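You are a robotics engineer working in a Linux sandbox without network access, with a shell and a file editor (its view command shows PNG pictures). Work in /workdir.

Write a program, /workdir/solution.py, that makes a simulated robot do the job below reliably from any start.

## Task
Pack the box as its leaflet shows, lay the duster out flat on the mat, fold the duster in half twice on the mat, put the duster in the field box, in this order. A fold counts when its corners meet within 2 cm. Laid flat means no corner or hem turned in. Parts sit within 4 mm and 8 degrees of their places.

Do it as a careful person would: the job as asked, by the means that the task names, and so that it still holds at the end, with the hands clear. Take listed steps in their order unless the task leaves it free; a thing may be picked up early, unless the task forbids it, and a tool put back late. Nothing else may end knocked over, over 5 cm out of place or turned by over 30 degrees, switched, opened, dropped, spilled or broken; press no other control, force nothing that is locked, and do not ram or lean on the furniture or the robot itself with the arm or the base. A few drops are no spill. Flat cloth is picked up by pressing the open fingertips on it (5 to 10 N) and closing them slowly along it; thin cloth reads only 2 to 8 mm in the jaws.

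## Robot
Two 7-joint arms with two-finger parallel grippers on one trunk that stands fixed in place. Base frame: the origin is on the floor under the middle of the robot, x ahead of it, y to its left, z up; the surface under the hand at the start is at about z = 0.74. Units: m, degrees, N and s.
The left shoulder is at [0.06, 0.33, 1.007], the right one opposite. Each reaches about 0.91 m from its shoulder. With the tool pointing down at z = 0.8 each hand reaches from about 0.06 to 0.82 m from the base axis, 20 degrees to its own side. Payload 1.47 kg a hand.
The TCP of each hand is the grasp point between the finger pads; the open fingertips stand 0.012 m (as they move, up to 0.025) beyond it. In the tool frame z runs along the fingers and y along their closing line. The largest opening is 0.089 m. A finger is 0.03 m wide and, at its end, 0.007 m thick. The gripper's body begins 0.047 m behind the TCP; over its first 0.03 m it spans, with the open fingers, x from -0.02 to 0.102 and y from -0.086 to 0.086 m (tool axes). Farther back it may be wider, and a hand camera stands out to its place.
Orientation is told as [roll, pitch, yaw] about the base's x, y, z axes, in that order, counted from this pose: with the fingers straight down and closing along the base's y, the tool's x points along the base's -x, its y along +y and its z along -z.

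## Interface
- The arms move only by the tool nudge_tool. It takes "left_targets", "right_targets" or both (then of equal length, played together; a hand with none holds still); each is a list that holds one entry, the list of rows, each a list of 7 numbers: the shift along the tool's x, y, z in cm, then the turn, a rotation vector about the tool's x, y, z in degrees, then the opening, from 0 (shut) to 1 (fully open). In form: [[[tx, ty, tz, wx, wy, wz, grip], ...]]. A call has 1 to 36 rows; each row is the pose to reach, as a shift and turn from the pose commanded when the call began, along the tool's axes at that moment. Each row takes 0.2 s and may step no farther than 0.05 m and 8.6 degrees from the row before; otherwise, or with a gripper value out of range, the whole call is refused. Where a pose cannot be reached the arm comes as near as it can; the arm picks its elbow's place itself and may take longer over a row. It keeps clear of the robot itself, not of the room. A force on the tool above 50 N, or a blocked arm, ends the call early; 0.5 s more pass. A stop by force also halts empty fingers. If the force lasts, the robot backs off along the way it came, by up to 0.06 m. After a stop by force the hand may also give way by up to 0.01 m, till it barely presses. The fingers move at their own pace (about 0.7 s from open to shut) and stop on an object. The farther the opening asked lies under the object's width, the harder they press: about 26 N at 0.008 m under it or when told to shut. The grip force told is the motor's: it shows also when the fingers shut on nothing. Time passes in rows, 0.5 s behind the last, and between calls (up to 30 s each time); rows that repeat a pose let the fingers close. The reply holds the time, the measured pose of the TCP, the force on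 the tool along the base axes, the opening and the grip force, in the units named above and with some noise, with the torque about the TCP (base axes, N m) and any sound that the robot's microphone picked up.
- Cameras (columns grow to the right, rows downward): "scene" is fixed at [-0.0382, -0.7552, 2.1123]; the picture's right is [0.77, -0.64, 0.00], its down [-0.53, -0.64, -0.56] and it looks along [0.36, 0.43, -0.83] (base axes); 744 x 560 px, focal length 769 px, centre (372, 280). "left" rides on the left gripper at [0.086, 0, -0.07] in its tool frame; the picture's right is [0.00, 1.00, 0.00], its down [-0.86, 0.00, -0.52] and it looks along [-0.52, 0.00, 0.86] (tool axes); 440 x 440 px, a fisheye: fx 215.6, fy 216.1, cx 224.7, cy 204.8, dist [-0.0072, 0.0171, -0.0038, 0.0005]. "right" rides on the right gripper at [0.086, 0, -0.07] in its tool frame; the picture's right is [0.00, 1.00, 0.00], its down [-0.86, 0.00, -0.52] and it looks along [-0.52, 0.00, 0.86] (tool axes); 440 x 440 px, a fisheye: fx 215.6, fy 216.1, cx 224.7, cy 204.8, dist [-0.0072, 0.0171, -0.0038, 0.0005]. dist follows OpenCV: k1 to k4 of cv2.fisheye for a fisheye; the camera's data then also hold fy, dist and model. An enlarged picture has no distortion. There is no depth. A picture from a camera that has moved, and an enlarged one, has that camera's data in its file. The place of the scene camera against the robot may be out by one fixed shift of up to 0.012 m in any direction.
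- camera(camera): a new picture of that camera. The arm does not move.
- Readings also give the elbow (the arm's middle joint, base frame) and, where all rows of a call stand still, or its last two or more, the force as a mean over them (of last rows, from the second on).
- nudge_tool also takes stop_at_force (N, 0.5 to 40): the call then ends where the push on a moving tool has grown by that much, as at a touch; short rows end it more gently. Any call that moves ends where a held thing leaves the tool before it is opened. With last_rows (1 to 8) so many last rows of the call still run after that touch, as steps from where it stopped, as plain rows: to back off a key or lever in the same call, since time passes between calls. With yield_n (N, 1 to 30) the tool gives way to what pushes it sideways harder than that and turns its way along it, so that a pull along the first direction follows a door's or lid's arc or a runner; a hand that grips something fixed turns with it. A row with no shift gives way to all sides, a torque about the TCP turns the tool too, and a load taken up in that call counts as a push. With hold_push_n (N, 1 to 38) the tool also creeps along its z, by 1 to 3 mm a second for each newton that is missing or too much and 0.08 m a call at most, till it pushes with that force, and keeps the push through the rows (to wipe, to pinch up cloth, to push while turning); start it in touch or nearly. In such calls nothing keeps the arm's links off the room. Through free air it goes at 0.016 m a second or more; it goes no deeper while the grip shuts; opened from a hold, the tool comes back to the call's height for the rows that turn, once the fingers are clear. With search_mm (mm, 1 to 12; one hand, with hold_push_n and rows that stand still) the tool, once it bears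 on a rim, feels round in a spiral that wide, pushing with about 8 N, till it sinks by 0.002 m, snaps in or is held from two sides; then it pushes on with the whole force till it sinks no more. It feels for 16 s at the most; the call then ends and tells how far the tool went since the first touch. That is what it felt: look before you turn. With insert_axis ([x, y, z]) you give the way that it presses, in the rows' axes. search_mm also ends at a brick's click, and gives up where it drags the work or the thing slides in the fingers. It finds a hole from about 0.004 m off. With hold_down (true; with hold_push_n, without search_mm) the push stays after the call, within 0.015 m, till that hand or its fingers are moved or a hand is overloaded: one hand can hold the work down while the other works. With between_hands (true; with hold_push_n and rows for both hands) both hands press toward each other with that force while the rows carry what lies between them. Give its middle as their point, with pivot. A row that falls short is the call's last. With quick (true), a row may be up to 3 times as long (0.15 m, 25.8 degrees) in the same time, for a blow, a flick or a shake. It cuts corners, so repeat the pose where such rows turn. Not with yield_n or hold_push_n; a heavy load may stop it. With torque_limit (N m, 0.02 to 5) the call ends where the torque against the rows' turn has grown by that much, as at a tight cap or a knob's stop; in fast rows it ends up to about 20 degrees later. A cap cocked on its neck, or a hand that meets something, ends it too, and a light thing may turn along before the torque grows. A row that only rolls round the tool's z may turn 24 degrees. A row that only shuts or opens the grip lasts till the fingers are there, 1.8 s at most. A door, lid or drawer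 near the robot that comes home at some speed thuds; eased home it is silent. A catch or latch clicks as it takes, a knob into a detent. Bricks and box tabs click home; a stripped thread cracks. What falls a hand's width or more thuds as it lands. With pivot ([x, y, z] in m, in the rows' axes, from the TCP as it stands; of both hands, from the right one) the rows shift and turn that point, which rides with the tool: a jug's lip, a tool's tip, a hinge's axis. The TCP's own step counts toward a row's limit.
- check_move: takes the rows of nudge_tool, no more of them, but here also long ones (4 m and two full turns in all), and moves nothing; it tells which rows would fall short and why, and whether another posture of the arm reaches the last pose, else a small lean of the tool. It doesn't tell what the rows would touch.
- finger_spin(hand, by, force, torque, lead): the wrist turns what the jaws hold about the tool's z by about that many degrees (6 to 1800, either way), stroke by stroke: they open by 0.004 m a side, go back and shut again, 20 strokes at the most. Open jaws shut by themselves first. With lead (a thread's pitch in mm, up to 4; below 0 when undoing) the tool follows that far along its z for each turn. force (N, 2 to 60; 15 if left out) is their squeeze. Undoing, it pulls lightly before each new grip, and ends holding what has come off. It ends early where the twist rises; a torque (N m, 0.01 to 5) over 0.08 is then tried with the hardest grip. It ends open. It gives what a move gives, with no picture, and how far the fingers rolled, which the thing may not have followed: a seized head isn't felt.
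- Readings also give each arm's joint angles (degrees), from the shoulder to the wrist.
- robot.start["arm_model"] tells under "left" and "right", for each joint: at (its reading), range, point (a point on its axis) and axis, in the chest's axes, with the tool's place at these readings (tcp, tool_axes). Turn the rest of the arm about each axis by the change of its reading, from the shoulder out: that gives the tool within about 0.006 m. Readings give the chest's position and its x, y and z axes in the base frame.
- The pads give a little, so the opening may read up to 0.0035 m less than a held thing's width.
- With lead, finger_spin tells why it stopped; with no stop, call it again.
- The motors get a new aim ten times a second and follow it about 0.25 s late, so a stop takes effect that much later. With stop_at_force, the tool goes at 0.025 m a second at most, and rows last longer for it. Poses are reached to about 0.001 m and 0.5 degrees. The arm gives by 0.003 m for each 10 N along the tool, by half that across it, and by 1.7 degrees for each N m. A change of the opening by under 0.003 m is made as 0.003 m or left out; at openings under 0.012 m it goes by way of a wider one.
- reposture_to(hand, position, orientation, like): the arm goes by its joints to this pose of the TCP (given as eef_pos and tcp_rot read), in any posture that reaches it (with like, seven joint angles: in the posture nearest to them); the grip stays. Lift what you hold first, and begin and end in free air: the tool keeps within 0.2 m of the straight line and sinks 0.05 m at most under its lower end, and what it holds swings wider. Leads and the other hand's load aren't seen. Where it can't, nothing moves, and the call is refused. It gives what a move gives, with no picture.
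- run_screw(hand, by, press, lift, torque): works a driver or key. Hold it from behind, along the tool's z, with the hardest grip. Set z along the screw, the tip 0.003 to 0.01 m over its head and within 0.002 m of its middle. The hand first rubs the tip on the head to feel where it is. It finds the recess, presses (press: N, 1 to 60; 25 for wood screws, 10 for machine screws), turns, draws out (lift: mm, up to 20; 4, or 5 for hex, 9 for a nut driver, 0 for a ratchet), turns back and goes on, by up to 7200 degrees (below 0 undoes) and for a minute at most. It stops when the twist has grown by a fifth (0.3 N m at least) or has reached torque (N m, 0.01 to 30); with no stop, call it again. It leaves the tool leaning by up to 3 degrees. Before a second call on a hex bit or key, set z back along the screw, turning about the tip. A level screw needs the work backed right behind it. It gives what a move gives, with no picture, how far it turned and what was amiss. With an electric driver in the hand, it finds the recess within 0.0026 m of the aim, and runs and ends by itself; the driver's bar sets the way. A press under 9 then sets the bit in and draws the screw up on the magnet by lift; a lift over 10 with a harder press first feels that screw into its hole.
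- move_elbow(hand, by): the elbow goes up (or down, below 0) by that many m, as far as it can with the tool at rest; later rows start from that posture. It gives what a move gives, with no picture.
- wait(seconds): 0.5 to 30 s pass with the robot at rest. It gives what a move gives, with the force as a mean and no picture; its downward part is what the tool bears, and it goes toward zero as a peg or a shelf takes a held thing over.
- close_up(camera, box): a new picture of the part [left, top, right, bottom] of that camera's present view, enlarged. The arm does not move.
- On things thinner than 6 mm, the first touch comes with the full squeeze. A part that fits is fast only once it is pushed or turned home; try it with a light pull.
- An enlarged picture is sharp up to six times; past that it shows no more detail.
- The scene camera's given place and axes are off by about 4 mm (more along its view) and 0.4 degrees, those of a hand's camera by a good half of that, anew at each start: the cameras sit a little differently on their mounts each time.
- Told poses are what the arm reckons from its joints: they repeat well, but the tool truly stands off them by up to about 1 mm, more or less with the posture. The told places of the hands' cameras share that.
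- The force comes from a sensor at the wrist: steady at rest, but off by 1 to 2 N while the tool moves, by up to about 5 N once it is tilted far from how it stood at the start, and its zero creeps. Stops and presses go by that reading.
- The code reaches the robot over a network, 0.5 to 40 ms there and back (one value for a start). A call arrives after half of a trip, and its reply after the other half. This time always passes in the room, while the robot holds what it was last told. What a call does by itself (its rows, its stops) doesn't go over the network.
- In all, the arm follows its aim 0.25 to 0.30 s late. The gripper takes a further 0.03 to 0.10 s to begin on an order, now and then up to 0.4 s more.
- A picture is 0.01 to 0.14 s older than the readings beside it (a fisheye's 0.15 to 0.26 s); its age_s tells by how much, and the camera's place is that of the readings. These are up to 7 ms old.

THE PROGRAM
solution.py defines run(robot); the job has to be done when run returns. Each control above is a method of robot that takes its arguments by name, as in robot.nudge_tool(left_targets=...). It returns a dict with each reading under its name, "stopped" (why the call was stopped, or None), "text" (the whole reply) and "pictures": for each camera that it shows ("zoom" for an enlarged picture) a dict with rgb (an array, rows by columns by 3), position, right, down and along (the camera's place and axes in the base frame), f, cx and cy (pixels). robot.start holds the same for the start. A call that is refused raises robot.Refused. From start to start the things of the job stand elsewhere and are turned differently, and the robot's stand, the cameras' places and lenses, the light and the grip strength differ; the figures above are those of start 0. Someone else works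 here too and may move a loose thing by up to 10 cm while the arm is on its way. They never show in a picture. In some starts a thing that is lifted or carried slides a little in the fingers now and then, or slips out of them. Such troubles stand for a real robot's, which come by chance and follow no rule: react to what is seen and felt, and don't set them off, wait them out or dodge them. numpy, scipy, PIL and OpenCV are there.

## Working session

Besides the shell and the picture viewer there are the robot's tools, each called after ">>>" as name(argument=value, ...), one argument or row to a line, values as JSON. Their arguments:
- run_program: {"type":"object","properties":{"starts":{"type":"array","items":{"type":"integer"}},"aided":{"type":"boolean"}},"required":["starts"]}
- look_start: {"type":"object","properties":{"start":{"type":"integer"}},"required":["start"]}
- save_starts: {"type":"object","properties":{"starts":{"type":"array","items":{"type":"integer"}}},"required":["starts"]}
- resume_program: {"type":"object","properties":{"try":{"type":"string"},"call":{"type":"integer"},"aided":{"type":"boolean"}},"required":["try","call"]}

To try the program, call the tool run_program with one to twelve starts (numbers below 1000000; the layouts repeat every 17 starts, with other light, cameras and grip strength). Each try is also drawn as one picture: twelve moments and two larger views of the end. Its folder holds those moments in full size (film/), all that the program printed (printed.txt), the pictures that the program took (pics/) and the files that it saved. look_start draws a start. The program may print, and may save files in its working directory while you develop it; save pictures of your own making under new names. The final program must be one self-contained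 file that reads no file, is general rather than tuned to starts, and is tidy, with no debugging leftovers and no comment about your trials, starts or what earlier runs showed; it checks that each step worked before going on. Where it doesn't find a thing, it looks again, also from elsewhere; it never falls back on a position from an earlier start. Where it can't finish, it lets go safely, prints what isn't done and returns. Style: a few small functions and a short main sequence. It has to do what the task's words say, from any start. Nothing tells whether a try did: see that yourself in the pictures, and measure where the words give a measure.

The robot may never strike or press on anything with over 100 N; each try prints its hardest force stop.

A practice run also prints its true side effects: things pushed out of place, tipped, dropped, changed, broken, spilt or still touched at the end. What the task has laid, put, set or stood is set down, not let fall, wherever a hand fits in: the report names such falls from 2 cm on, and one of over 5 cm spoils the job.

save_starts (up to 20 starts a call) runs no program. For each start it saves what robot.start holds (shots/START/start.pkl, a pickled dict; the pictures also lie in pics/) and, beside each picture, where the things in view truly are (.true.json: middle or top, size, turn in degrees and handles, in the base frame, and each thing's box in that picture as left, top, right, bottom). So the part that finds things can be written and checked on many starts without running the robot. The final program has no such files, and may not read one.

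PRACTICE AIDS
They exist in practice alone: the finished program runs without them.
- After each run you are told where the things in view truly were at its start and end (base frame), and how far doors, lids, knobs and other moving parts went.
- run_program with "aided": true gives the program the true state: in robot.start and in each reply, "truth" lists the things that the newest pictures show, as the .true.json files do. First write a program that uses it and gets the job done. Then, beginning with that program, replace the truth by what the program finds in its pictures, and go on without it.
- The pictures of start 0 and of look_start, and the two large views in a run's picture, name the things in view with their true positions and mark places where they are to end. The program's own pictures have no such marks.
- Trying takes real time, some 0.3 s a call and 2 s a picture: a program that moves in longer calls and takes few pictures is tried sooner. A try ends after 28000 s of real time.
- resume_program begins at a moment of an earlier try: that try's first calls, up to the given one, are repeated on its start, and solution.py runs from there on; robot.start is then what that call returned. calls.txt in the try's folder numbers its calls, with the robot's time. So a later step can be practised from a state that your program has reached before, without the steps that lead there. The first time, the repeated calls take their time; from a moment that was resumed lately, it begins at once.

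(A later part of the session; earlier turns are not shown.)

View /workdir/tmp/m.png

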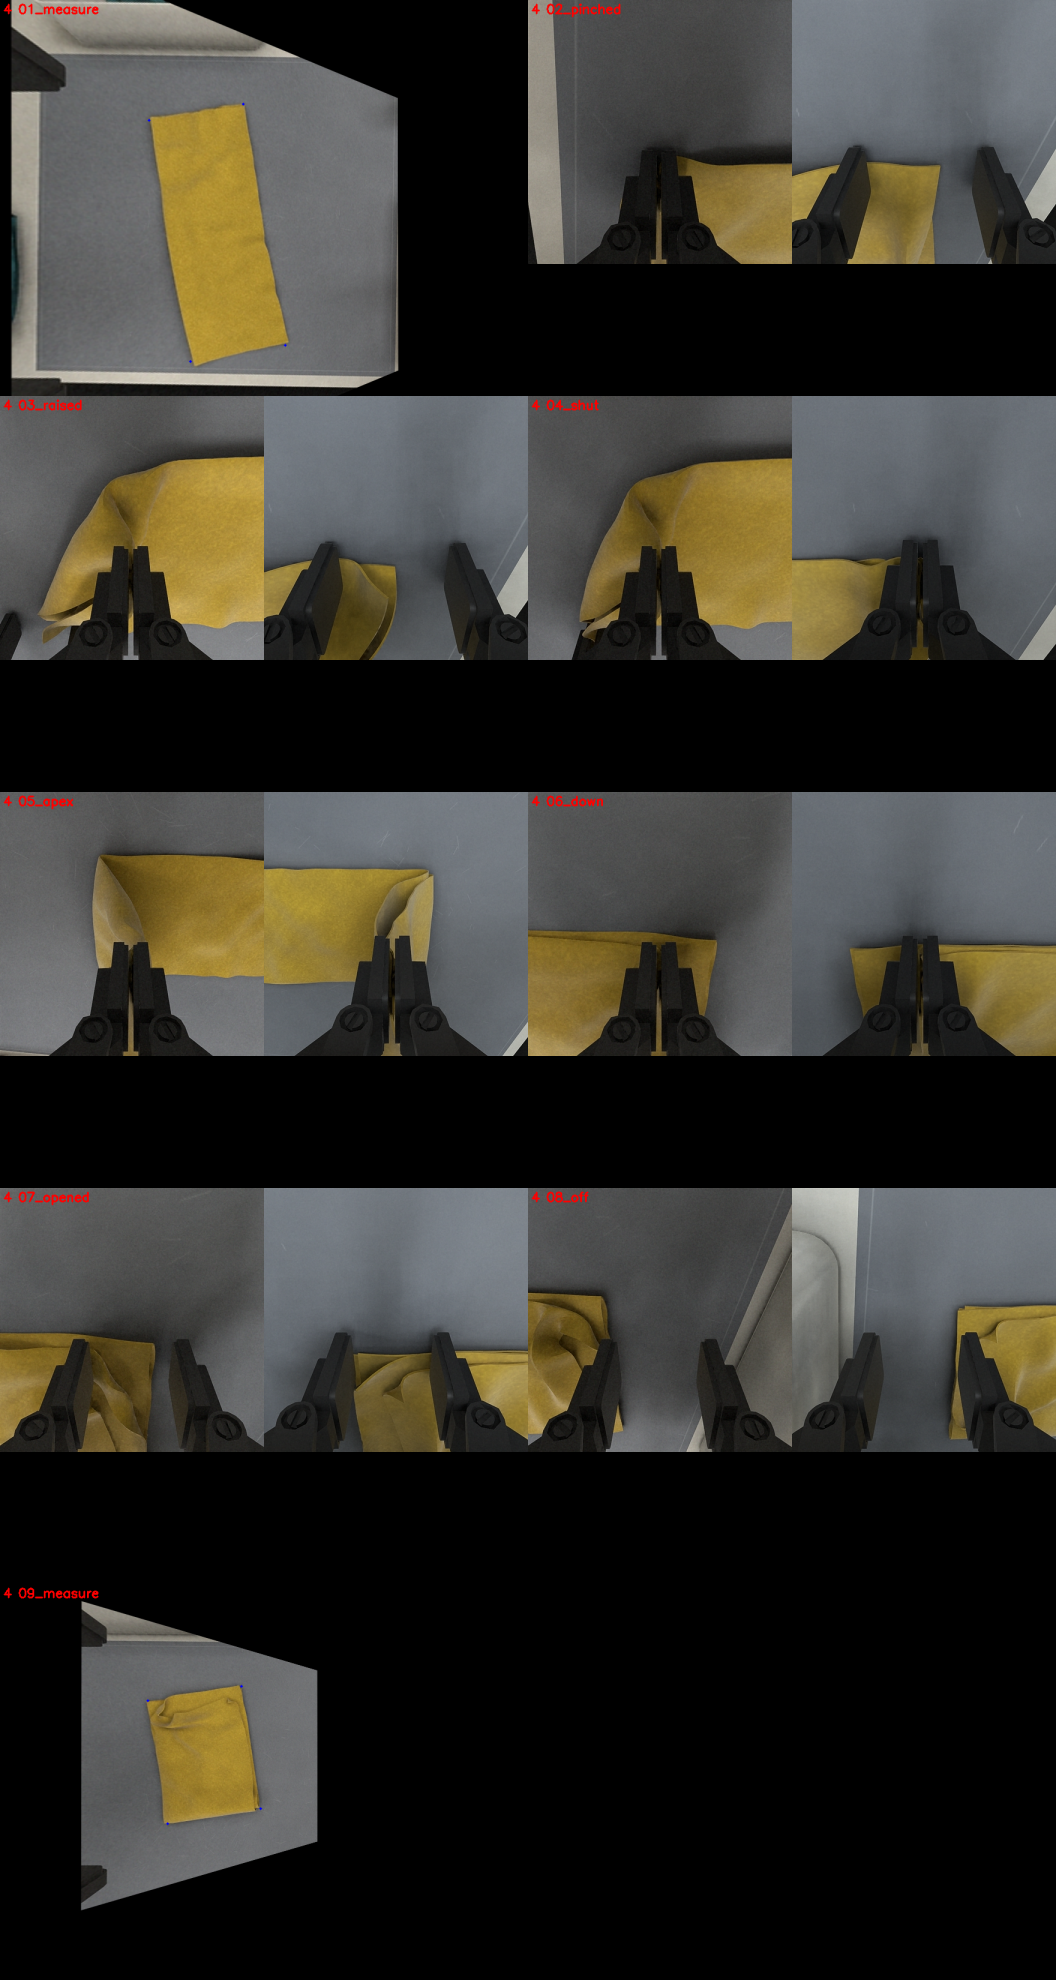

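```bash
cd /workdir/dev; wc -l *.py; cat core.py
```

```text
   151 base.py
   423 cloth.py
   236 cloth1.py
   342 cloth_018.py
   339 cloth_019.py
   396 cloth_020.py
   174 cloth_lib.py
   207 core.py
    27 dataset.py
    75 debug.py
    17 e1.py
    19 e2.py
    30 e3.py
    23 e4.py
    32 ev_side.py
    49 fake.py
    10 guard.py
    10 main_cloth.py
    12 mont.py
    93 see.py
    14 sheet.py
     1 t.py
    20 tools.py
    46 x.py
    52 x1.py
    31 x2.py
    53 x3.py
    52 x4.py
    70 x5.py
    45 x6.py
  3049 total
import itertools

import numpy as np
import cv2
from scipy import ndimage, optimize
from scipy.spatial.transform import Rotation as Rot

TABLE = 0.74
HANDS = ('left', 'right')
SIDE = {'left': 1, 'right': -1}
OTHER = {'left': 'right', 'right': 'left'}
SHOULDER = {'left': np.array([0.06, 0.33, 1.007]), 'right': np.array([0.06, -0.33, 1.007])}
FULL_OPEN = 0.0887
TOOL_DOWN = np.diag([-1.0, 1.0, -1.0])


class Trouble(Exception):
    """A step could not be done."""


def note(*words):
    pass


def unit(deg):
    return np.array([np.cos(np.radians(deg)), np.sin(np.radians(deg))])


def bearing(v):
    return float(np.degrees(np.arctan2(v[1], v[0])))


def wrap(deg, period=360):
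    return (deg + period / 2) % period - period / 2


def dist(a, b):
    return float(np.linalg.norm(np.asarray(a) - np.asarray(b)))


def orient(yaw, lean=(0, 0)):
    """Tool axes for a yaw and a lean (degrees, the level direction in which the fingers point)."""
    tilt = Rot.from_rotvec([lean[1], -lean[0], 0], degrees=True)
    return (tilt * Rot.from_euler('z', yaw, degrees=True)).as_matrix() @ TOOL_DOWN


def azimuth(hand, p):
    return bearing(np.asarray(p[:2]) - SHOULDER[hand][:2])


def wrist_span(hand, p, lean=(0, 0)):
    """Distance from the shoulder to the wrist; the arm is straight at 0.649 m."""
    z = orient(0, lean)[:, 2]
    w = np.asarray(p) - 0.247 * z - SHOULDER[hand]
    return np.hypot(w @ z, np.linalg.norm(w - (w @ z) * z) - 0.076)


def pose(p, yaw, lean=(0, 0), grip=0.0):
    return np.array([*p, yaw, *lean, grip], float)


def reaching(hand, p, yaw, grip=0.0):
    """A pose that leans as much as the arm needs: outward when far away, inward when high and close to the shoulder."""
    out = unit(azimuth(hand, p))
    far = next((a for a in range(0, 80, 2) if wrist_span(hand, p, out * a) < 0.63), 80)
    close = np.clip(200 * (0.38 - dist(p[:2], SHOULDER[hand][:2])), 0, 25) * np.clip((p[2] - 0.8) / 0.15, 0, 1)
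    return pose(p, yaw, out * (far or -close), grip)


def wrist_turn(hand, p, yaw):
    """How far the last joint stands from its middle; it ends at about 170 degrees."""
    return abs(yaw - azimuth(hand, p) - 180)


def hull(q):
    """Level corners of the gripper's body and camera at a pose."""
    shape = np.array([[-0.025, 0.088], [0.03, 0.088], [0.105, 0.03], [0.105, -0.03], [0.03, -0.088], [-0.025, -0.088]])
    return q[:2] + shape @ [-unit(q[3]), unit(q[3] + 90)]


class Arms:
    """Moves the hands through poses [x, y, z, yaw, lean x, lean y, grip]; yaw counts whole turns of the wrist."""

    def __init__(self, robot):
        self.robot = robot
        self.state = robot.start
        self.grip = {h: min(1.0, self.width(h) / FULL_OPEN) for h in HANDS}

    def pos(self, hand):
        return np.array(self.state[hand + '_eef_pos'], float)

    def axes(self, hand):
        return Rot.from_euler('xyz', self.state[hand + '_tcp_rot'], degrees=True).as_matrix() @ TOOL_DOWN

    def force(self, hand):
        return np.array(self.state[hand + '_force'], float)

    def width(self, hand):
        return self.state[hand + '_gripper_width']

    def now(self, hand):
        axes = self.axes(hand)
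        z = axes[:, 2]
        lean = unit(bearing(z)) * np.degrees(np.arccos(np.clip(-z[2], -1, 1)))
        yaw = -bearing((orient(0, lean).T @ axes)[:, 0])
        guess = azimuth(hand, self.pos(hand)) + 180 + SIDE[hand] * self.state[hand + '_joint angles'][6]
        return pose(self.pos(hand), guess + wrap(yaw - guess), lean, self.grip[hand])

    def but(self, hand, p=None, yaw=None, lean=None, grip=None):
        """The present pose with some of its parts changed."""
        q = self.now(hand)
        for part, value in ((slice(0, 3), p), (3, yaw), (slice(4, 6), lean), (6, grip)):
            if value is not None:
                q[part] = value
        return q

    def send(self, rows, **options):
        for hand, poses in rows.items():
            p, axes = self.pos(hand), self.axes(hand)
            options[hand + '_targets'] = [[
                np.r_[axes.T @ (q[:3] - p) * 100,
                      Rot.from_matrix(axes.T @ orient(q[3], q[4:6])).as_rotvec(degrees=True),
                      np.clip(q[6], 0, 1)].tolist() for q in poses]]
            self.grip[hand] = poses[-1][6]
        self.state = self.robot.nudge_tool(**options)
        note('sent', self.state, len(poses))

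    def move(self, ways, step=0.045, turn=8.0, **options):
        """Plays lists of waypoints, one list a hand, together. Tells whether all hands arrived."""
        if options.get('quick'):
            step, turn = 2 * step, 2.5 * turn
        rows = {h: [self.now(h)] for h in ways}
        for k in range(max(len(w) for w in ways.values())):
            legs = {h: (rows[h][-1], w[min(k, len(w) - 1)]) for h, w in ways.items()}
            n = max(max(dist(a[:3], b[:3]) / step, np.linalg.norm(a[3:6] - b[3:6]) / turn * 1.05, 1) for a, b in legs.values())
            n = int(np.ceil(n))
            for h, (a, b) in legs.items():
                rows[h] += [a + (b - a) * i / n for i in range(1, n + 1)]
        rows = {h: r[1:] for h, r in rows.items()}
        while True:
            n = min(next((i for i, q in enumerate(r[:36]) if np.linalg.norm(q[3:6] - self.now(h)[3:6]) > 165), 36)
                    for h, r in rows.items())
            part = {h: r[:n] for h, r in rows.items()}
            rows = {h: r[n:] for h, r in rows.items()}
            self.send(part, **options)
            if self.state['stopped'] or any(dist(self.pos(h), r[-1][:3]) > 0.012 for h, r in part.items()):
                note('short', {h: (self.now(h), r[-1]) for h, r in part.items()})
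                return False
            if not any(rows.values()):
                return True

    def picture(self, camera):
        reply = self.robot.camera(camera=camera)
        note('picture', reply)
        return reply['pictures'][camera]

    def zoom(self, camera, points):
        """An enlarged picture that just holds these points."""
        cam = lens(self, camera)
        uv = project(cam, np.asarray(points, float))
        size = np.array(cam['rgb'].shape[1::-1])
        lo, hi = np.clip(uv.min(0), 0, size - 20), np.clip(uv.max(0), 20, size)
        reply = self.robot.close_up(camera=camera, box=[int(v) for v in (*lo, *np.maximum(hi, lo + 19))])
        note('picture', reply)
        return reply['pictures']['zoom']


def lens(arms, camera):
    """The camera's data at the present pose, good enough to aim an enlargement."""
    cam = dict(arms.robot.start['pictures'][camera])
    if camera != 'scene':
        axes = arms.axes(camera)
        cam.update(position=arms.pos(camera) + axes @ [0.086, 0, -0.07], right=axes[:, 1],
                   down=axes @ [-0.855, 0, -0.518], along=axes @ [-0.518, 0, 0.855])
    return cam


def project(pic, points):
    d = np.asarray(points, float) - pic['position']
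    x, y, z = d @ pic['right'], d @ pic['down'], d @ pic['along']
    if pic.get('model') == 'fisheye':
        r = np.hypot(x, y) + 1e-12
        t = np.arctan2(r, z)
        scale = t * np.polyval([*pic['dist'][::-1], 1], t * t) / r
    else:
        scale = 1 / np.maximum(z, 1e-3)
    return np.stack([pic['cx'] + pic['f'] * scale * x, pic['cy'] + pic.get('fy', pic['f']) * scale * y], -1)


def sample(pic, points, image=None):
    """The picture's colours at a grid of points in space; black outside the picture."""
    uv = (project(pic, points) - 0.5).astype(np.float32)
    return cv2.remap(pic['rgb'] if image is None else image, uv[..., 0], uv[..., 1], cv2.INTER_LINEAR)


class Plan:
    """A level grid; rows run along x and columns along y."""

    def __init__(self, centre, half, z=TABLE, res=0.001):
        self.res, self.origin = res, np.asarray(centre[:2]) - half
        n = np.round(2 * np.broadcast_to(half, 2) / res).astype(int)
        x, y = np.meshgrid(*(self.origin[i] + res * np.arange(n[i]) for i in (0, 1)), indexing='ij')
        self.points = np.dstack([x, y, np.full_like(x, z)])

    def xy(self, pixels):
        """Base coordinates of (column, row) pixels."""
        return self.origin + self.res * np.asarray(pixels, float)[..., ::-1]
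```

```bash
cd /workdir/dev; cat cloth.py
```

```text
# ---------------------------------------------------------------- handling the duster

LOW = TABLE + 0.024                 # height of the TCP with the shut fingertips on the table
UP = np.array([0, 0, 1, 0, 0, 0, 0.0])
ONE_LAYER, TWO_LAYERS = 0.0014, 0.0024


def square(centre, half, z=TABLE):
    return [[centre[0] + a * half[0], centre[1] + b * half[1], z] for a in (-1, 0, 1) for b in (-1, 0, 1)]


def retreat(opening):
    """How far the fingertips draw back as they open."""
    return 0.013 * opening ** 3


class Nip:
    """A pinch that shuts on a point, along a heading. If it pushes, the finger ahead stands still and the other does the way."""

    def __init__(self, point, heading, yaw, opening=0.5, push=False, leans=(0, 0)):
        self.point, self.heading, self.opening, self.push, self.leans = point, heading, opening, push, leans
        self.yaw = yaw + wrap(heading + 90 - yaw, 180)

    def at(self, shut):
        lean = np.interp(shut, np.linspace(0, 1, len(self.leans)), self.leans)
        opening = self.opening * (1 - shut)
        back = self.push * opening * FULL_OPEN / 2 + (LOW - TABLE) * np.radians(lean)
        return pose([*(self.point - back * unit(self.heading)), LOW + 0.003 - retreat(opening)], self.yaw, lean * unit(self.heading), opening)


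def tip_nip(tip, heading, yaw, depth=0.037, opening=0.5, leans=(0, 0)):
    """Pushes a tip of the cloth up against the finger that stands `depth` behind it."""
    return Nip(tip + depth * unit(heading), heading, yaw, opening, True, leans)


class Duster:
    def __init__(self, arms, mat):
        self.arms, self.mat = arms, np.asarray(mat)
        self.y = max(0.03, mat[1] - 0.025)
        self.plan = Plan(self.mat + [0.03, 0], (0.33, 0.36), TABLE + 0.004)
        self.allowed = self.plan.points[..., 1] > mat[1] - 0.312

    # ---- looking

    def parked(self, hand):
        return pose([0.42, self.mat[1] + 0.38 * SIDE[hand], 1.02], 180, grip=1)

    def viewpoint(self, hand, centre, height, yaw=None):
        yaw = 180 + 90 * SIDE[hand] if yaw is None else yaw
        return reaching(hand, [*(centre - 0.04 * unit(yaw)), height], yaw, 1)

    def look(self, hand, centre, half):
        return Outline(self.arms.zoom(hand, square(centre, half)), self.plan, self.allowed)

    def survey(self, centre=None, half=(0.29, 0.31), height=1.12, yaw=None):
        centre = self.mat + [0.02, 0] if centre is None else centre
        self.arms.move({'left': [self.viewpoint('left', centre, height, yaw)], 'right': [self.parked('right')]}, quick=True)
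        return self.look('left', centre, half)

    def measure(self, centre, size):
        """The duster's rectangle, as the mean of two opposite views in which the camera's errors cancel, and how far its outline strays."""
        half = [np.hypot(*size) / 2 + 0.02] * 2
        turns = (90, 270) if self.arms.now('left')[3] < 180 else (270, 90)
        views = [self.survey(centre, half, 0.9 + size[0] / 2, yaw) for yaw in turns]
        a, b = (view.fit(size, free=True) for view in views)
        stray = min(abs(rect.outside(view.rim)).max() for rect, view in zip((a, b), views))
        show('measure', draw(views[1], rect=b))  # debug
        note('measure', a.centre, b.centre, a.size, b.size, a.angle, b.angle, 'gaps', views[1].corner_gaps(b), 'stray', stray)  # debug
        return Rect(*(a.centre + b.centre) / 2, a.angle + wrap(b.angle - a.angle, 180) / 2, *(a.size + b.size) / 2), stray

    def hang_length(self, holder):
        arms = self.arms
        top = arms.pos(holder) + (LOW - TABLE) * arms.axes(holder)[:, 2]
        pic = arms.picture(OTHER[holder])
        across = unit(bearing(top - pic['position']) + 90)
        u, z = np.meshgrid(np.arange(-0.13, 0.13, 0.002), np.arange(top[2], TABLE - 0.06, -0.002))
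        points = np.dstack([top[0] + u * across[0], top[1] + u * across[1], z])
        mask = largest(sample(pic, points, yellowness(pic['rgb'])) > 0.13)
        return max(0.22, top[2] - z[mask].min(initial=top[2]))

    # ---- pinching, carrying and letting go

    def in_reach(self, hand, q):
        """Whether the hand can work in this pose, clear of its own shoulder and of what stands round the mat."""
        body = hull(q) - self.mat
        by_the_parts = body[:, 0].min() < 0.04 and body[:, 0].max() > -0.05
        # Close to its shoulder an arm swings its elbow out, the left one toward the wall beside the mat.
        closest = max(0.21, 0.275 - 0.5 * self.mat[1]) if hand == 'left' else 0.21
        return (q[0] > 0.215 and abs(q[1] - self.mat[1]) < 0.29 and body[:, 0].max() < 0.285
                and not (by_the_parts and body[:, 1].min() < -0.325)
                and dist(q[:2], SHOULDER[hand][:2]) > closest and wrist_span(hand, [*q[:2], 0.86]) < 0.645)

    def carry(self, ways, holders, **options):
        arrived = self.arms.move(ways, **options)
        if any(self.arms.width(h) < 0.0008 for h in holders):
            raise Trouble('the duster slipped')
        if not arrived and 'stop_at_force' not in options:
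            raise Trouble('a hand was stopped on its way')

    def lift_off(self, hands):
        self.arms.move({h: [self.arms.now(h) + 0.09 * UP] for h in hands})

    def touch(self, poses, force):
        if not all(self.in_reach(h, q) for h, q in poses.items()):
            raise Trouble('the place is out of reach')
        self.carry({h: [q + 0.09 * UP] for h, q in poses.items()}, (), quick=True)
        self.carry({h: [q + 0.02 * UP, q] for h, q in poses.items()}, ())
        self.arms.send({h: [q] * 4 for h, q in poses.items()}, hold_push_n=force)

    def rub(self, nips, stages, force):
        """Works the fingers along the cloth under a light press."""
        sunk = {h: self.arms.pos(h)[2] - nip.at(round(stages[0]))[2] for h, nip in nips.items()}
        self.arms.send({h: [nip.at(t) + [*(0.0006 * (i % 2) * (not nip.push) * unit(nip.yaw)), sunk[h], 0, 0, 0, 0] for i, t in enumerate(stages)]
                        for h, nip in nips.items()}, hold_push_n=force)

    def pinch(self, nips, force=6):
        """Pinches the cloth; tells which hands came up empty."""
        self.touch({h: nip.at(0) for h, nip in nips.items()}, force)
        self.rub(nips, np.r_[np.linspace(0.1, 1, 10), 1], force)
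        note('widths', {h: self.arms.width(h) for h in nips})  # debug
        return [h for h in nips if self.arms.width(h) < ONE_LAYER]

    def unpinch(self, nips):
        """Lets go by the reverse of the pinch, which draws the pleat flat again."""
        self.arms.send({h: [nip.at(1)] * 4 for h, nip in nips.items()}, hold_push_n=5)
        self.rub(nips, np.linspace(0.85, 0, 8), 5)
        self.lift_off(nips)

    def take(self, hands, find):
        """Pinches the tips that find(hand) names as (point, inward heading, yaw), trying deeper after a miss."""
        for depth, opening, force in ((0.037, 0.5, 6), (0.042, 0.55, 10), (0.055, 0.5, 8)):
            hands = self.pinch({h: tip_nip(*find(h), depth, opening) for h in hands}, force)
            if not hands:
                return
            self.arms.move({h: [self.arms.now(h) + 0.03 * UP] for h in hands})
        raise Trouble('the pinch does not take')

    def release(self, hands, gap=0.17):
        arms = self.arms
        arms.move({h: [arms.but(h, grip=arms.width(h) / FULL_OPEN + gap)] for h in hands})
        arms.move({h: [arms.now(h) + 0.09 * UP] for h in hands}, step=0.03)

    def plough(self, outward, hover):
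        """Lets go of corners: opens outward under a light press, then strokes the pleat out just above the cloth."""
        arms = self.arms
        arms.send({h: [arms.now(h) - 0.004 * UP] * 4 for h in outward}, hold_push_n=3)
        arms.send({h: [arms.now(h) + [*(unit(b) * t * FULL_OPEN / 2), -retreat(t), 0, 0, 0, t] for t in (0.1, 0.17, 0.25, 0.32, 0.4, 0.4)]
                   for h, b in outward.items()}, hold_push_n=3)
        strokes = {h: arms.now(h) + hover * UP for h in outward}
        for h, q in strokes.items():
            ends = (q + [*(d * unit(outward[h])), 0, 0, 0, 0, 0] for d in (0.055, 0.045, 0.035, 0.025, 0.015))
            strokes[h] = [q, next((end for end in ends if self.in_reach(h, end)), q)]
        arms.move(strokes, step=0.007)
        self.lift_off(outward)

    def let_go(self):
        """Sets down whatever the hands still hold."""
        arms = self.arms
        full = [h for h in HANDS if arms.grip[h] < 0.05 and arms.width(h) > 0.0008]
        for h in set(HANDS) - set(full):
            arms.move({h: [arms.but(h, [*arms.pos(h)[:2], max(arms.pos(h)[2], 0.95)], grip=0.5), self.parked(h)]})
        if full:
            arms.move({h: [arms.but(h, [0.45, self.y + 0.11 * SIDE[h], LOW + 0.02], lean=(0, 0))] for h in full})
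            self.release(full)

    def pair(self, legs, width, yaws):
        """Ways for both hands, `width` apart, through legs of (middle, height, bearing of their line)."""
        return {h: [reaching(h, [*(middle + SIDE[h] * width / 2 * unit(line)), LOW + height], yaws[h]) for middle, height, line in legs]
                for h in HANDS}

    def hoist(self, middle, height, line, yaws):
        """Lifts the cloth as it lies between the hands, and carries it to hang at this place; returns their distance."""
        left, right = (self.arms.now(h) for h in HANDS)
        width, was = dist(left[:2], right[:2]) + 0.003, line + wrap(bearing(left - right) - line)
        first = np.clip((left + right)[:2] / 2, [0.33, self.y - 0.1], [0.58, self.y + 0.1])
        ways = {h: [] for h in HANDS}
        for t in np.linspace(0, 1, 2 + int(abs(line - was) / 12)):
            turned = {h: q[3] + (yaws[h] - q[3]) * t for h, q in zip(HANDS, (left, right))}
            for h, way in self.pair([(first + (middle - first) * t, height, was + (line - was) * t)], width, turned).items():
                ways[h] += way
        self.carry(ways, HANDS, step=0.035)
        return width

    def stretch(self, middle, height, span, yaws):
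        """Hangs the cloth from both hands and pulls it taut from about this span; returns the true span."""
        place = [(middle, height, 90)]
        self.carry(self.pair(place, span - 0.03, yaws), HANDS, step=0.04)
        self.carry(self.pair(place, span + 0.07, yaws), HANDS, step=0.003, stop_at_force=2.0)
        note('stretched', round(span, 3), round(dist(self.arms.pos('left'), self.arms.pos('right')), 3))  # debug
        return dist(self.arms.pos('left')[:2], self.arms.pos('right')[:2]) - 0.006

    def lay(self, start, end, hang, width, yaws, line=90):
        """Lowers the hanging cloth while drawing it out on the mat."""
        way = unit(bearing(end - start))
        self.carry(self.pair([(start, hang + 0.005, line), (start + 0.06 * way, hang - 0.025, line),
                              (end - 0.035 * way, 0.02, line), (end, 0.005, line)], width, yaws), HANDS, step=0.025)

    def runway(self, hang):
        """The near and the far end of the hands' way when they lay out cloth that hangs this long."""
        return np.array([np.interp(hang, (0.29, 0.38), (0.31, 0.245)), self.y]), np.array([0.65, self.y])

    # ---- laying out flat

    def grab(self, outline, middle):
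        """Takes the duster with one hand, by a tip or in its middle."""
        spots = [(p + 0.025 * unit(heading), angle * 0.001 - dist(p, outline.centre) + 5 * max(0, p[0] - 0.64))
                 for p, heading, angle in outline.tips(widest=170)] + [(outline.centre, -1 if middle else 1)]
        choices = [(cost + 0.2 * wrist_span(h, [*p, 0.87]), h, Nip(p, 0, 180 + 20 * SIDE[h], 0.6)) for p, cost in spots for h in HANDS]
        choices = [c for c in choices if self.in_reach(c[1], c[2].at(0))]
        if not choices:
            raise Trouble('the duster lies out of reach')
        _, hand, nip = min(choices, key=lambda c: c[0])
        show('heap', draw(outline, [nip.point]))  # debug
        self.arms.move({OTHER[hand]: [self.parked(OTHER[hand])]}, quick=True)
        if self.pinch({hand: nip}, 8):
            raise Trouble('the pinch does not take')
        return hand

    def trail(self, holder):
        """Hangs the duster from one hand, draws its lowest tip out on the mat and takes that with the other hand."""
        arms, picker, s = self.arms, OTHER[holder], SIDE[holder]
        top = np.array([0.46, self.mat[1] - 0.06 * s, 1.29])
        watch = pose([0.45, self.mat[1] - 0.36 * s, 1.04], 180 - 90 * s, (0, 28 * s), 1)
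        self.carry({holder: [reaching(holder, (arms.pos(holder) + top) / 2, arms.now(holder)[3]), reaching(holder, top, 180)],
                    picker: [watch]}, [holder])
        length = self.hang_length(holder)
        note('hang', length)  # debug
        a = [0.46, top[1], min(top[2], LOW + length + 0.03)]
        b = [0.46, self.mat[1] + 0.25 * s, max(LOW + length - 0.15, 0.8)]
        view = self.viewpoint(picker, np.array([0.46, self.mat[1] - 0.14 * s]), 1.04)
        self.carry({holder: [reaching(holder, p, 180) for p in (a, b)], picker: [watch, view]}, [holder], step=0.035)

        def find(_):
            arms.move({picker: [view]}, quick=True)
            o = self.look(picker, [0.46, self.mat[1] + 0.02 * s], (0.17, 0.19))
            end = o.rim[np.argmax(np.linalg.norm(o.rim - b[:2], axis=1) * (s * (o.rim[:, 1] - b[1]) < 0))]
            tip = next((t for t in o.tips() if dist(t[0], end) < 0.02), (end, bearing(b[:2] - end)))
            show('trail', draw(o, [tip[0]]))  # debug
            return tip[0], tip[1], 180
        self.take([picker], find)
        return length

    def third_corner(self):
        """With the cloth laid out double along its diagonal, a corner next to the one that the left hand holds."""
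        held = self.arms.pos('left')[:2]
        self.arms.move({'right': [self.viewpoint('right', np.array([0.45, self.y - 0.07]), 1.12)]}, quick=True)
        o = self.look('right', [0.45, self.y], (0.22, 0.27))
        tips = [t for t in o.tips() if t[0][0] > held[0] + 0.1 and 0.24 < dist(t[0], held) < 0.43]
        show('W', draw(o, [t[0] for t in tips]))  # debug
        if not tips:
            raise Trouble('no third corner shows')
        tip = min(tips, key=lambda t: abs(dist(t[0], held) - 0.375) + 0.0005 * abs(t[2] - 90))
        return tip[0], tip[1], 270

    def unfurl(self, holder):
        """Finds two opposite corners by hanging, then a third, and draws the duster out by the side between them."""
        arms = self.arms
        for enough in (0.475, 0.475, 0.45, 0.43, 0):
            length = self.trail(holder)
            if length > enough:
                break
            self.carry({holder: [arms.but(holder, [*arms.pos(holder)[:2], LOW + 0.03], lean=(0, 0))]}, HANDS)
            self.release([holder])
            holder = OTHER[holder]
        yaws, (near, far) = dict.fromkeys(HANDS, 180), self.runway(0.29)
        self.lay(far, near, 0.24, self.stretch(far, 0.27, length - 0.06, yaws), yaws)
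        self.release(['right'], 0.45)
        self.take(['right'], lambda _: self.third_corner())
        span = dist(arms.pos('left')[:2], arms.pos('right')[:2])
        hang, yaws = 0.29 if span > 0.3 else 0.38, {'left': 225, 'right': 315}
        width = self.stretch(far, hang + 0.025, span, yaws)
        # Turning the other face down once lets a half that rides on top fall open.
        self.carry(self.pair([(near, 0.07, 90), (near + [0.03, 0], hang + 0.04, 90), (far, hang + 0.025, 90)], width, yaws), HANDS, step=0.04)
        self.lay(far, self.runway(hang)[0], hang, width, yaws)
        self.plough({h: 135 * SIDE[h] for h in HANDS}, 0.002)

    def holds(self, outline, flip):
        """Ways to take the duster by a side, as (flaw, {hand: (tip, heading, yaw)}, the hands' turns, hanging length, way of laying)."""
        for flaw, p, q, length in outline.sides():
            facing = wrap(bearing(q - p) - 90)
            near = abs(facing) > 125
            skew = wrap(facing - 180 * near)
            tips, turns = {}, {}
            for h, tip in zip(HANDS, (p, q) if near else (q, p)):
                heading = skew - SIDE[h] * (45 if near else 135)
                turns[h] = flip * SIDE[h] * (90 if near else -90) - skew
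                ends = [[x, self.y + SIDE[h] * length / 2] for x in (0.27, 0.65)]
                yaws = [y for y in heading + 90 + 180 * np.arange(-2, 4) if self.in_reach(h, tip_nip(tip, heading, y).at(0))]
                strains = {y: max(wrist_turn(h, tip, y), *(wrist_turn(h, e, y + turns[h]) for e in ends)) for y in yaws}
                if strains and min(strains.values()) < 155:
                    tips[h] = (tip, heading, min(strains, key=strains.get))
            if len(tips) == 2 and abs(skew) < 110:
                yield flaw, tips, turns, 0.29 if length > 0.35 else 0.38, -1 if near != flip else 1

    def redraw(self, tips, turns, hang, way):
        """Hangs the duster by the two corners of a side and draws it out again."""
        self.take(HANDS, tips.get)
        yaws = {h: self.arms.now(h)[3] + turns[h] for h in HANDS}
        start, end = self.runway(hang)[::way]
        self.lay(start, end, hang, self.hoist(start, hang + 0.03, 90, yaws), yaws)
        self.plough({h: SIDE[h] * (90 - 45 * way) for h in HANDS}, 0.002)

    def iron(self, outline, rect):
        """Sets the shut fingers behind untidy corners, two at a time, and sweeps one finger out over each."""
        arms = self.arms
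        for inward in ((135, 45) if rect.centre[0] > 0.46 else (45, 135)):
            poses, sweeps, worst = {}, {}, 0
            for h in HANDS:
                u = unit(wrap(rect.angle, 90) - SIDE[h] * inward)
                corner = min(rect.corners(), key=lambda c: c @ u)
                gap = dist(corner, outline.nearest(corner))
                depth, worst = np.clip(2 * gap + 0.03, 0.075, 0.14), max(worst, gap)
                for yaw in (180 + 20 * SIDE[h], 180 + 110 * SIDE[h], 180 - 70 * SIDE[h]):
                    end = Nip(corner + 0.03 * u, bearing(u), yaw).at(1)
                    if h not in poses and self.in_reach(h, end) and wrist_turn(h, end, end[3]) < 155:
                        poses[h], sweeps[h] = Nip(corner + depth * u, bearing(u), yaw).at(1), u * (0.03 - depth)
            if poses and (worst > 0.006 or outline.area < 0.985 * DUSTER.prod()):
                self.touch(poses, 4)
                arms.send({h: [arms.now(h) + [*(sweeps[h] * t), -retreat(t), 0, 0, 0, t] for t in np.r_[np.linspace(0.15, 1, 13), 1]]
                           for h in poses}, hold_push_n=4)
                self.lift_off(poses)

    def lay_flat(self, last=None):
        """Works on the duster until it shows its whole outline; returns its rectangle."""
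        redraws = 0
        for attempt in range(14):
            try:
                outline = self.survey()
                share = outline.area / DUSTER.prod()
                rect = outline.fit(DUSTER, free=share > 0.96)
                gap, stray = outline.corner_gaps(rect).max(), abs(rect.outside(outline.rim)).max()
                report(self, outline, rect, str(last))  # debug
                if last != 'misplaced' and share > 0.975 and stray < 0.01 and gap < (0.011 if last == 'ironed' else 0.008):
                    return rect
                if self.arms.state['time_s'] > CAP: break  # debug
                was, last = last, 'failed'
                hold = min(self.holds(outline, redraws % 3 == 2), key=lambda c: c[0], default=None)
                if share > 0.93 and was not in ('ironed', 'misplaced'):
                    self.iron(outline, rect)
                    last = 'ironed'
                elif hold and share > 0.6 and was != 'failed':
                    redraws += 1
                    note('HOLD', round(hold[0], 3), hold[2:])  # debug
                    show('hold', draw(outline, [t[0] for t in hold[1].values()])[40:640, 60:660])  # debug
                    self.redraw(*hold[1:])
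                    last = 'redrawn'
                else:
                    self.unfurl(self.grab(outline, attempt % 2))
                    last = 'unfurled'
            except Trouble as trouble:
                note('TROUBLE', trouble)  # debug
                self.let_go()
        raise Trouble('the duster does not lie flat')

    # ---- folding

    def check_fold(self, centre, size):
        rect, stray = self.measure(centre, size)
        meet(self.arms, 'fold', rect)  # debug
        if stray > 0.018 or (abs(rect.size - size) > 0.016).any():
            raise Trouble('the edges of the fold do not meet')
        return rect

    def first_fold(self, rect):
        """Lifts the duster by both ends of its long middle line and lays the hanging halves down together."""
        for force in (6, 10, 14):
            rect, _ = self.measure(rect.centre, DUSTER)
            line = 55 + wrap(rect.angle - 55, 180)
            # The lower half comes out a little wider: its corner is the one that the second fold curls.
            ends = {h: rect.centre + SIDE[h] * (rect.size[0] / 2 - 0.014) * unit(line) + 0.005 * unit(line - 90) for h in HANDS}
            nips = {h: Nip(ends[h], line + 90, line + 160) for h in HANDS}
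            if not self.pinch(nips, force):
                break
            self.unpinch(nips)
        else:
            raise Trouble('the pinch does not take')
        centre, way, yaws = np.array([0.445, max(0.03, self.mat[1] - 0.08)]), unit(100), dict.fromkeys(HANDS, 190)
        start = centre - 0.145 * way
        self.lay(start, centre + 0.06 * way, 0.135, self.hoist(start, 0.16, 10, yaws), yaws, 10)
        self.release(HANDS)
        return self.check_fold(centre, DUSTER * [1.01, 0.51])

    def second_fold(self, rect):
        """Takes both layers at the strip's near end and lays them on the far end."""
        arms = self.arms
        for depth, opening in ((0.044, 0.58), (0.048, 0.62), (0.054, 0.68)):
            along = wrap(rect.angle, 180)
            near = Rect(*rect.centre, along, *rect.size)
            nips = {'left': tip_nip(near.at(-1, 1) - 0.011 * near.axes[1], along, 270, 0.033),
                    'right': tip_nip(near.at(-1, -1), along + 45, 135, depth, opening, (2, 3, 5))}
            if not self.pinch(nips, 8) and arms.width('right') > TWO_LAYERS:
                break
            self.unpinch(nips)
            rect, _ = self.measure(rect.centre, rect.size)
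        else:
            raise Trouble('the pinch does not take both layers')
        ways = {}
        for h, turn in zip(HANDS, (0, max(-90, -82 - along))):
            q = arms.now(h)
            across = (2 * (rect.centre - nips[h].point) @ near.axes[0] + 0.002) * near.axes[0]
            ways[h] = [pose([*(nips[h].point + t * across), LOW + z], q[3] + turn * np.clip(2 * t - 0.5, 0, 1))
                       for t, z in ((0.04, 0.045), (0.25, 0.11), (0.5, 0.14), (0.75, 0.09), (0.95, 0.03), (1, 0.012))]
        self.carry(ways, HANDS, step=0.025)
        self.plough({'left': along, 'right': along - 45}, 0.003)
        return self.check_fold(near.at(0.5, 0), DUSTER * 0.51)

    def stow(self, rect, bay):
        arms = self.arms
        along = wrap(rect.angle, 180)
        arms.move({'left': [self.parked('left')]}, quick=True)
        p = rect.centre - (rect.size[0] / 2 - 0.006) * unit(along)
        if self.pinch({'right': Nip(p + 0.024 * unit(along), along, 90, 0.55, True)}, 8):
            raise Trouble('the pinch does not take')
        c = rect.centre + 0.03 * unit(along)
        way = [pose([*(c + dist(c, arms.pos('right')[:2]) * unit(180 + a)), 0.82], 90 + a) for a in np.linspace(along, 90, 7)]
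        way += [pose([bay[0], bay[1] + 0.2, 0.84], 180), pose([bay[0], bay[1] + 0.12, 0.85], 180, (10, 0)),
                pose([bay[0], bay[1], 0.83], 180, (10, 0)), pose([bay[0], bay[1] - 0.088, 0.779], 180, (10, 0))]
        self.carry({'right': way}, ['right'], step=0.025)
        self.release(['right'])
        arms.move({'right': [self.viewpoint('right', np.array(bay), 1.0, 90)]}, quick=True)
        show('end', arms.zoom('right', square(bay, (0.14, 0.16)))['rgb'])  # debug
```

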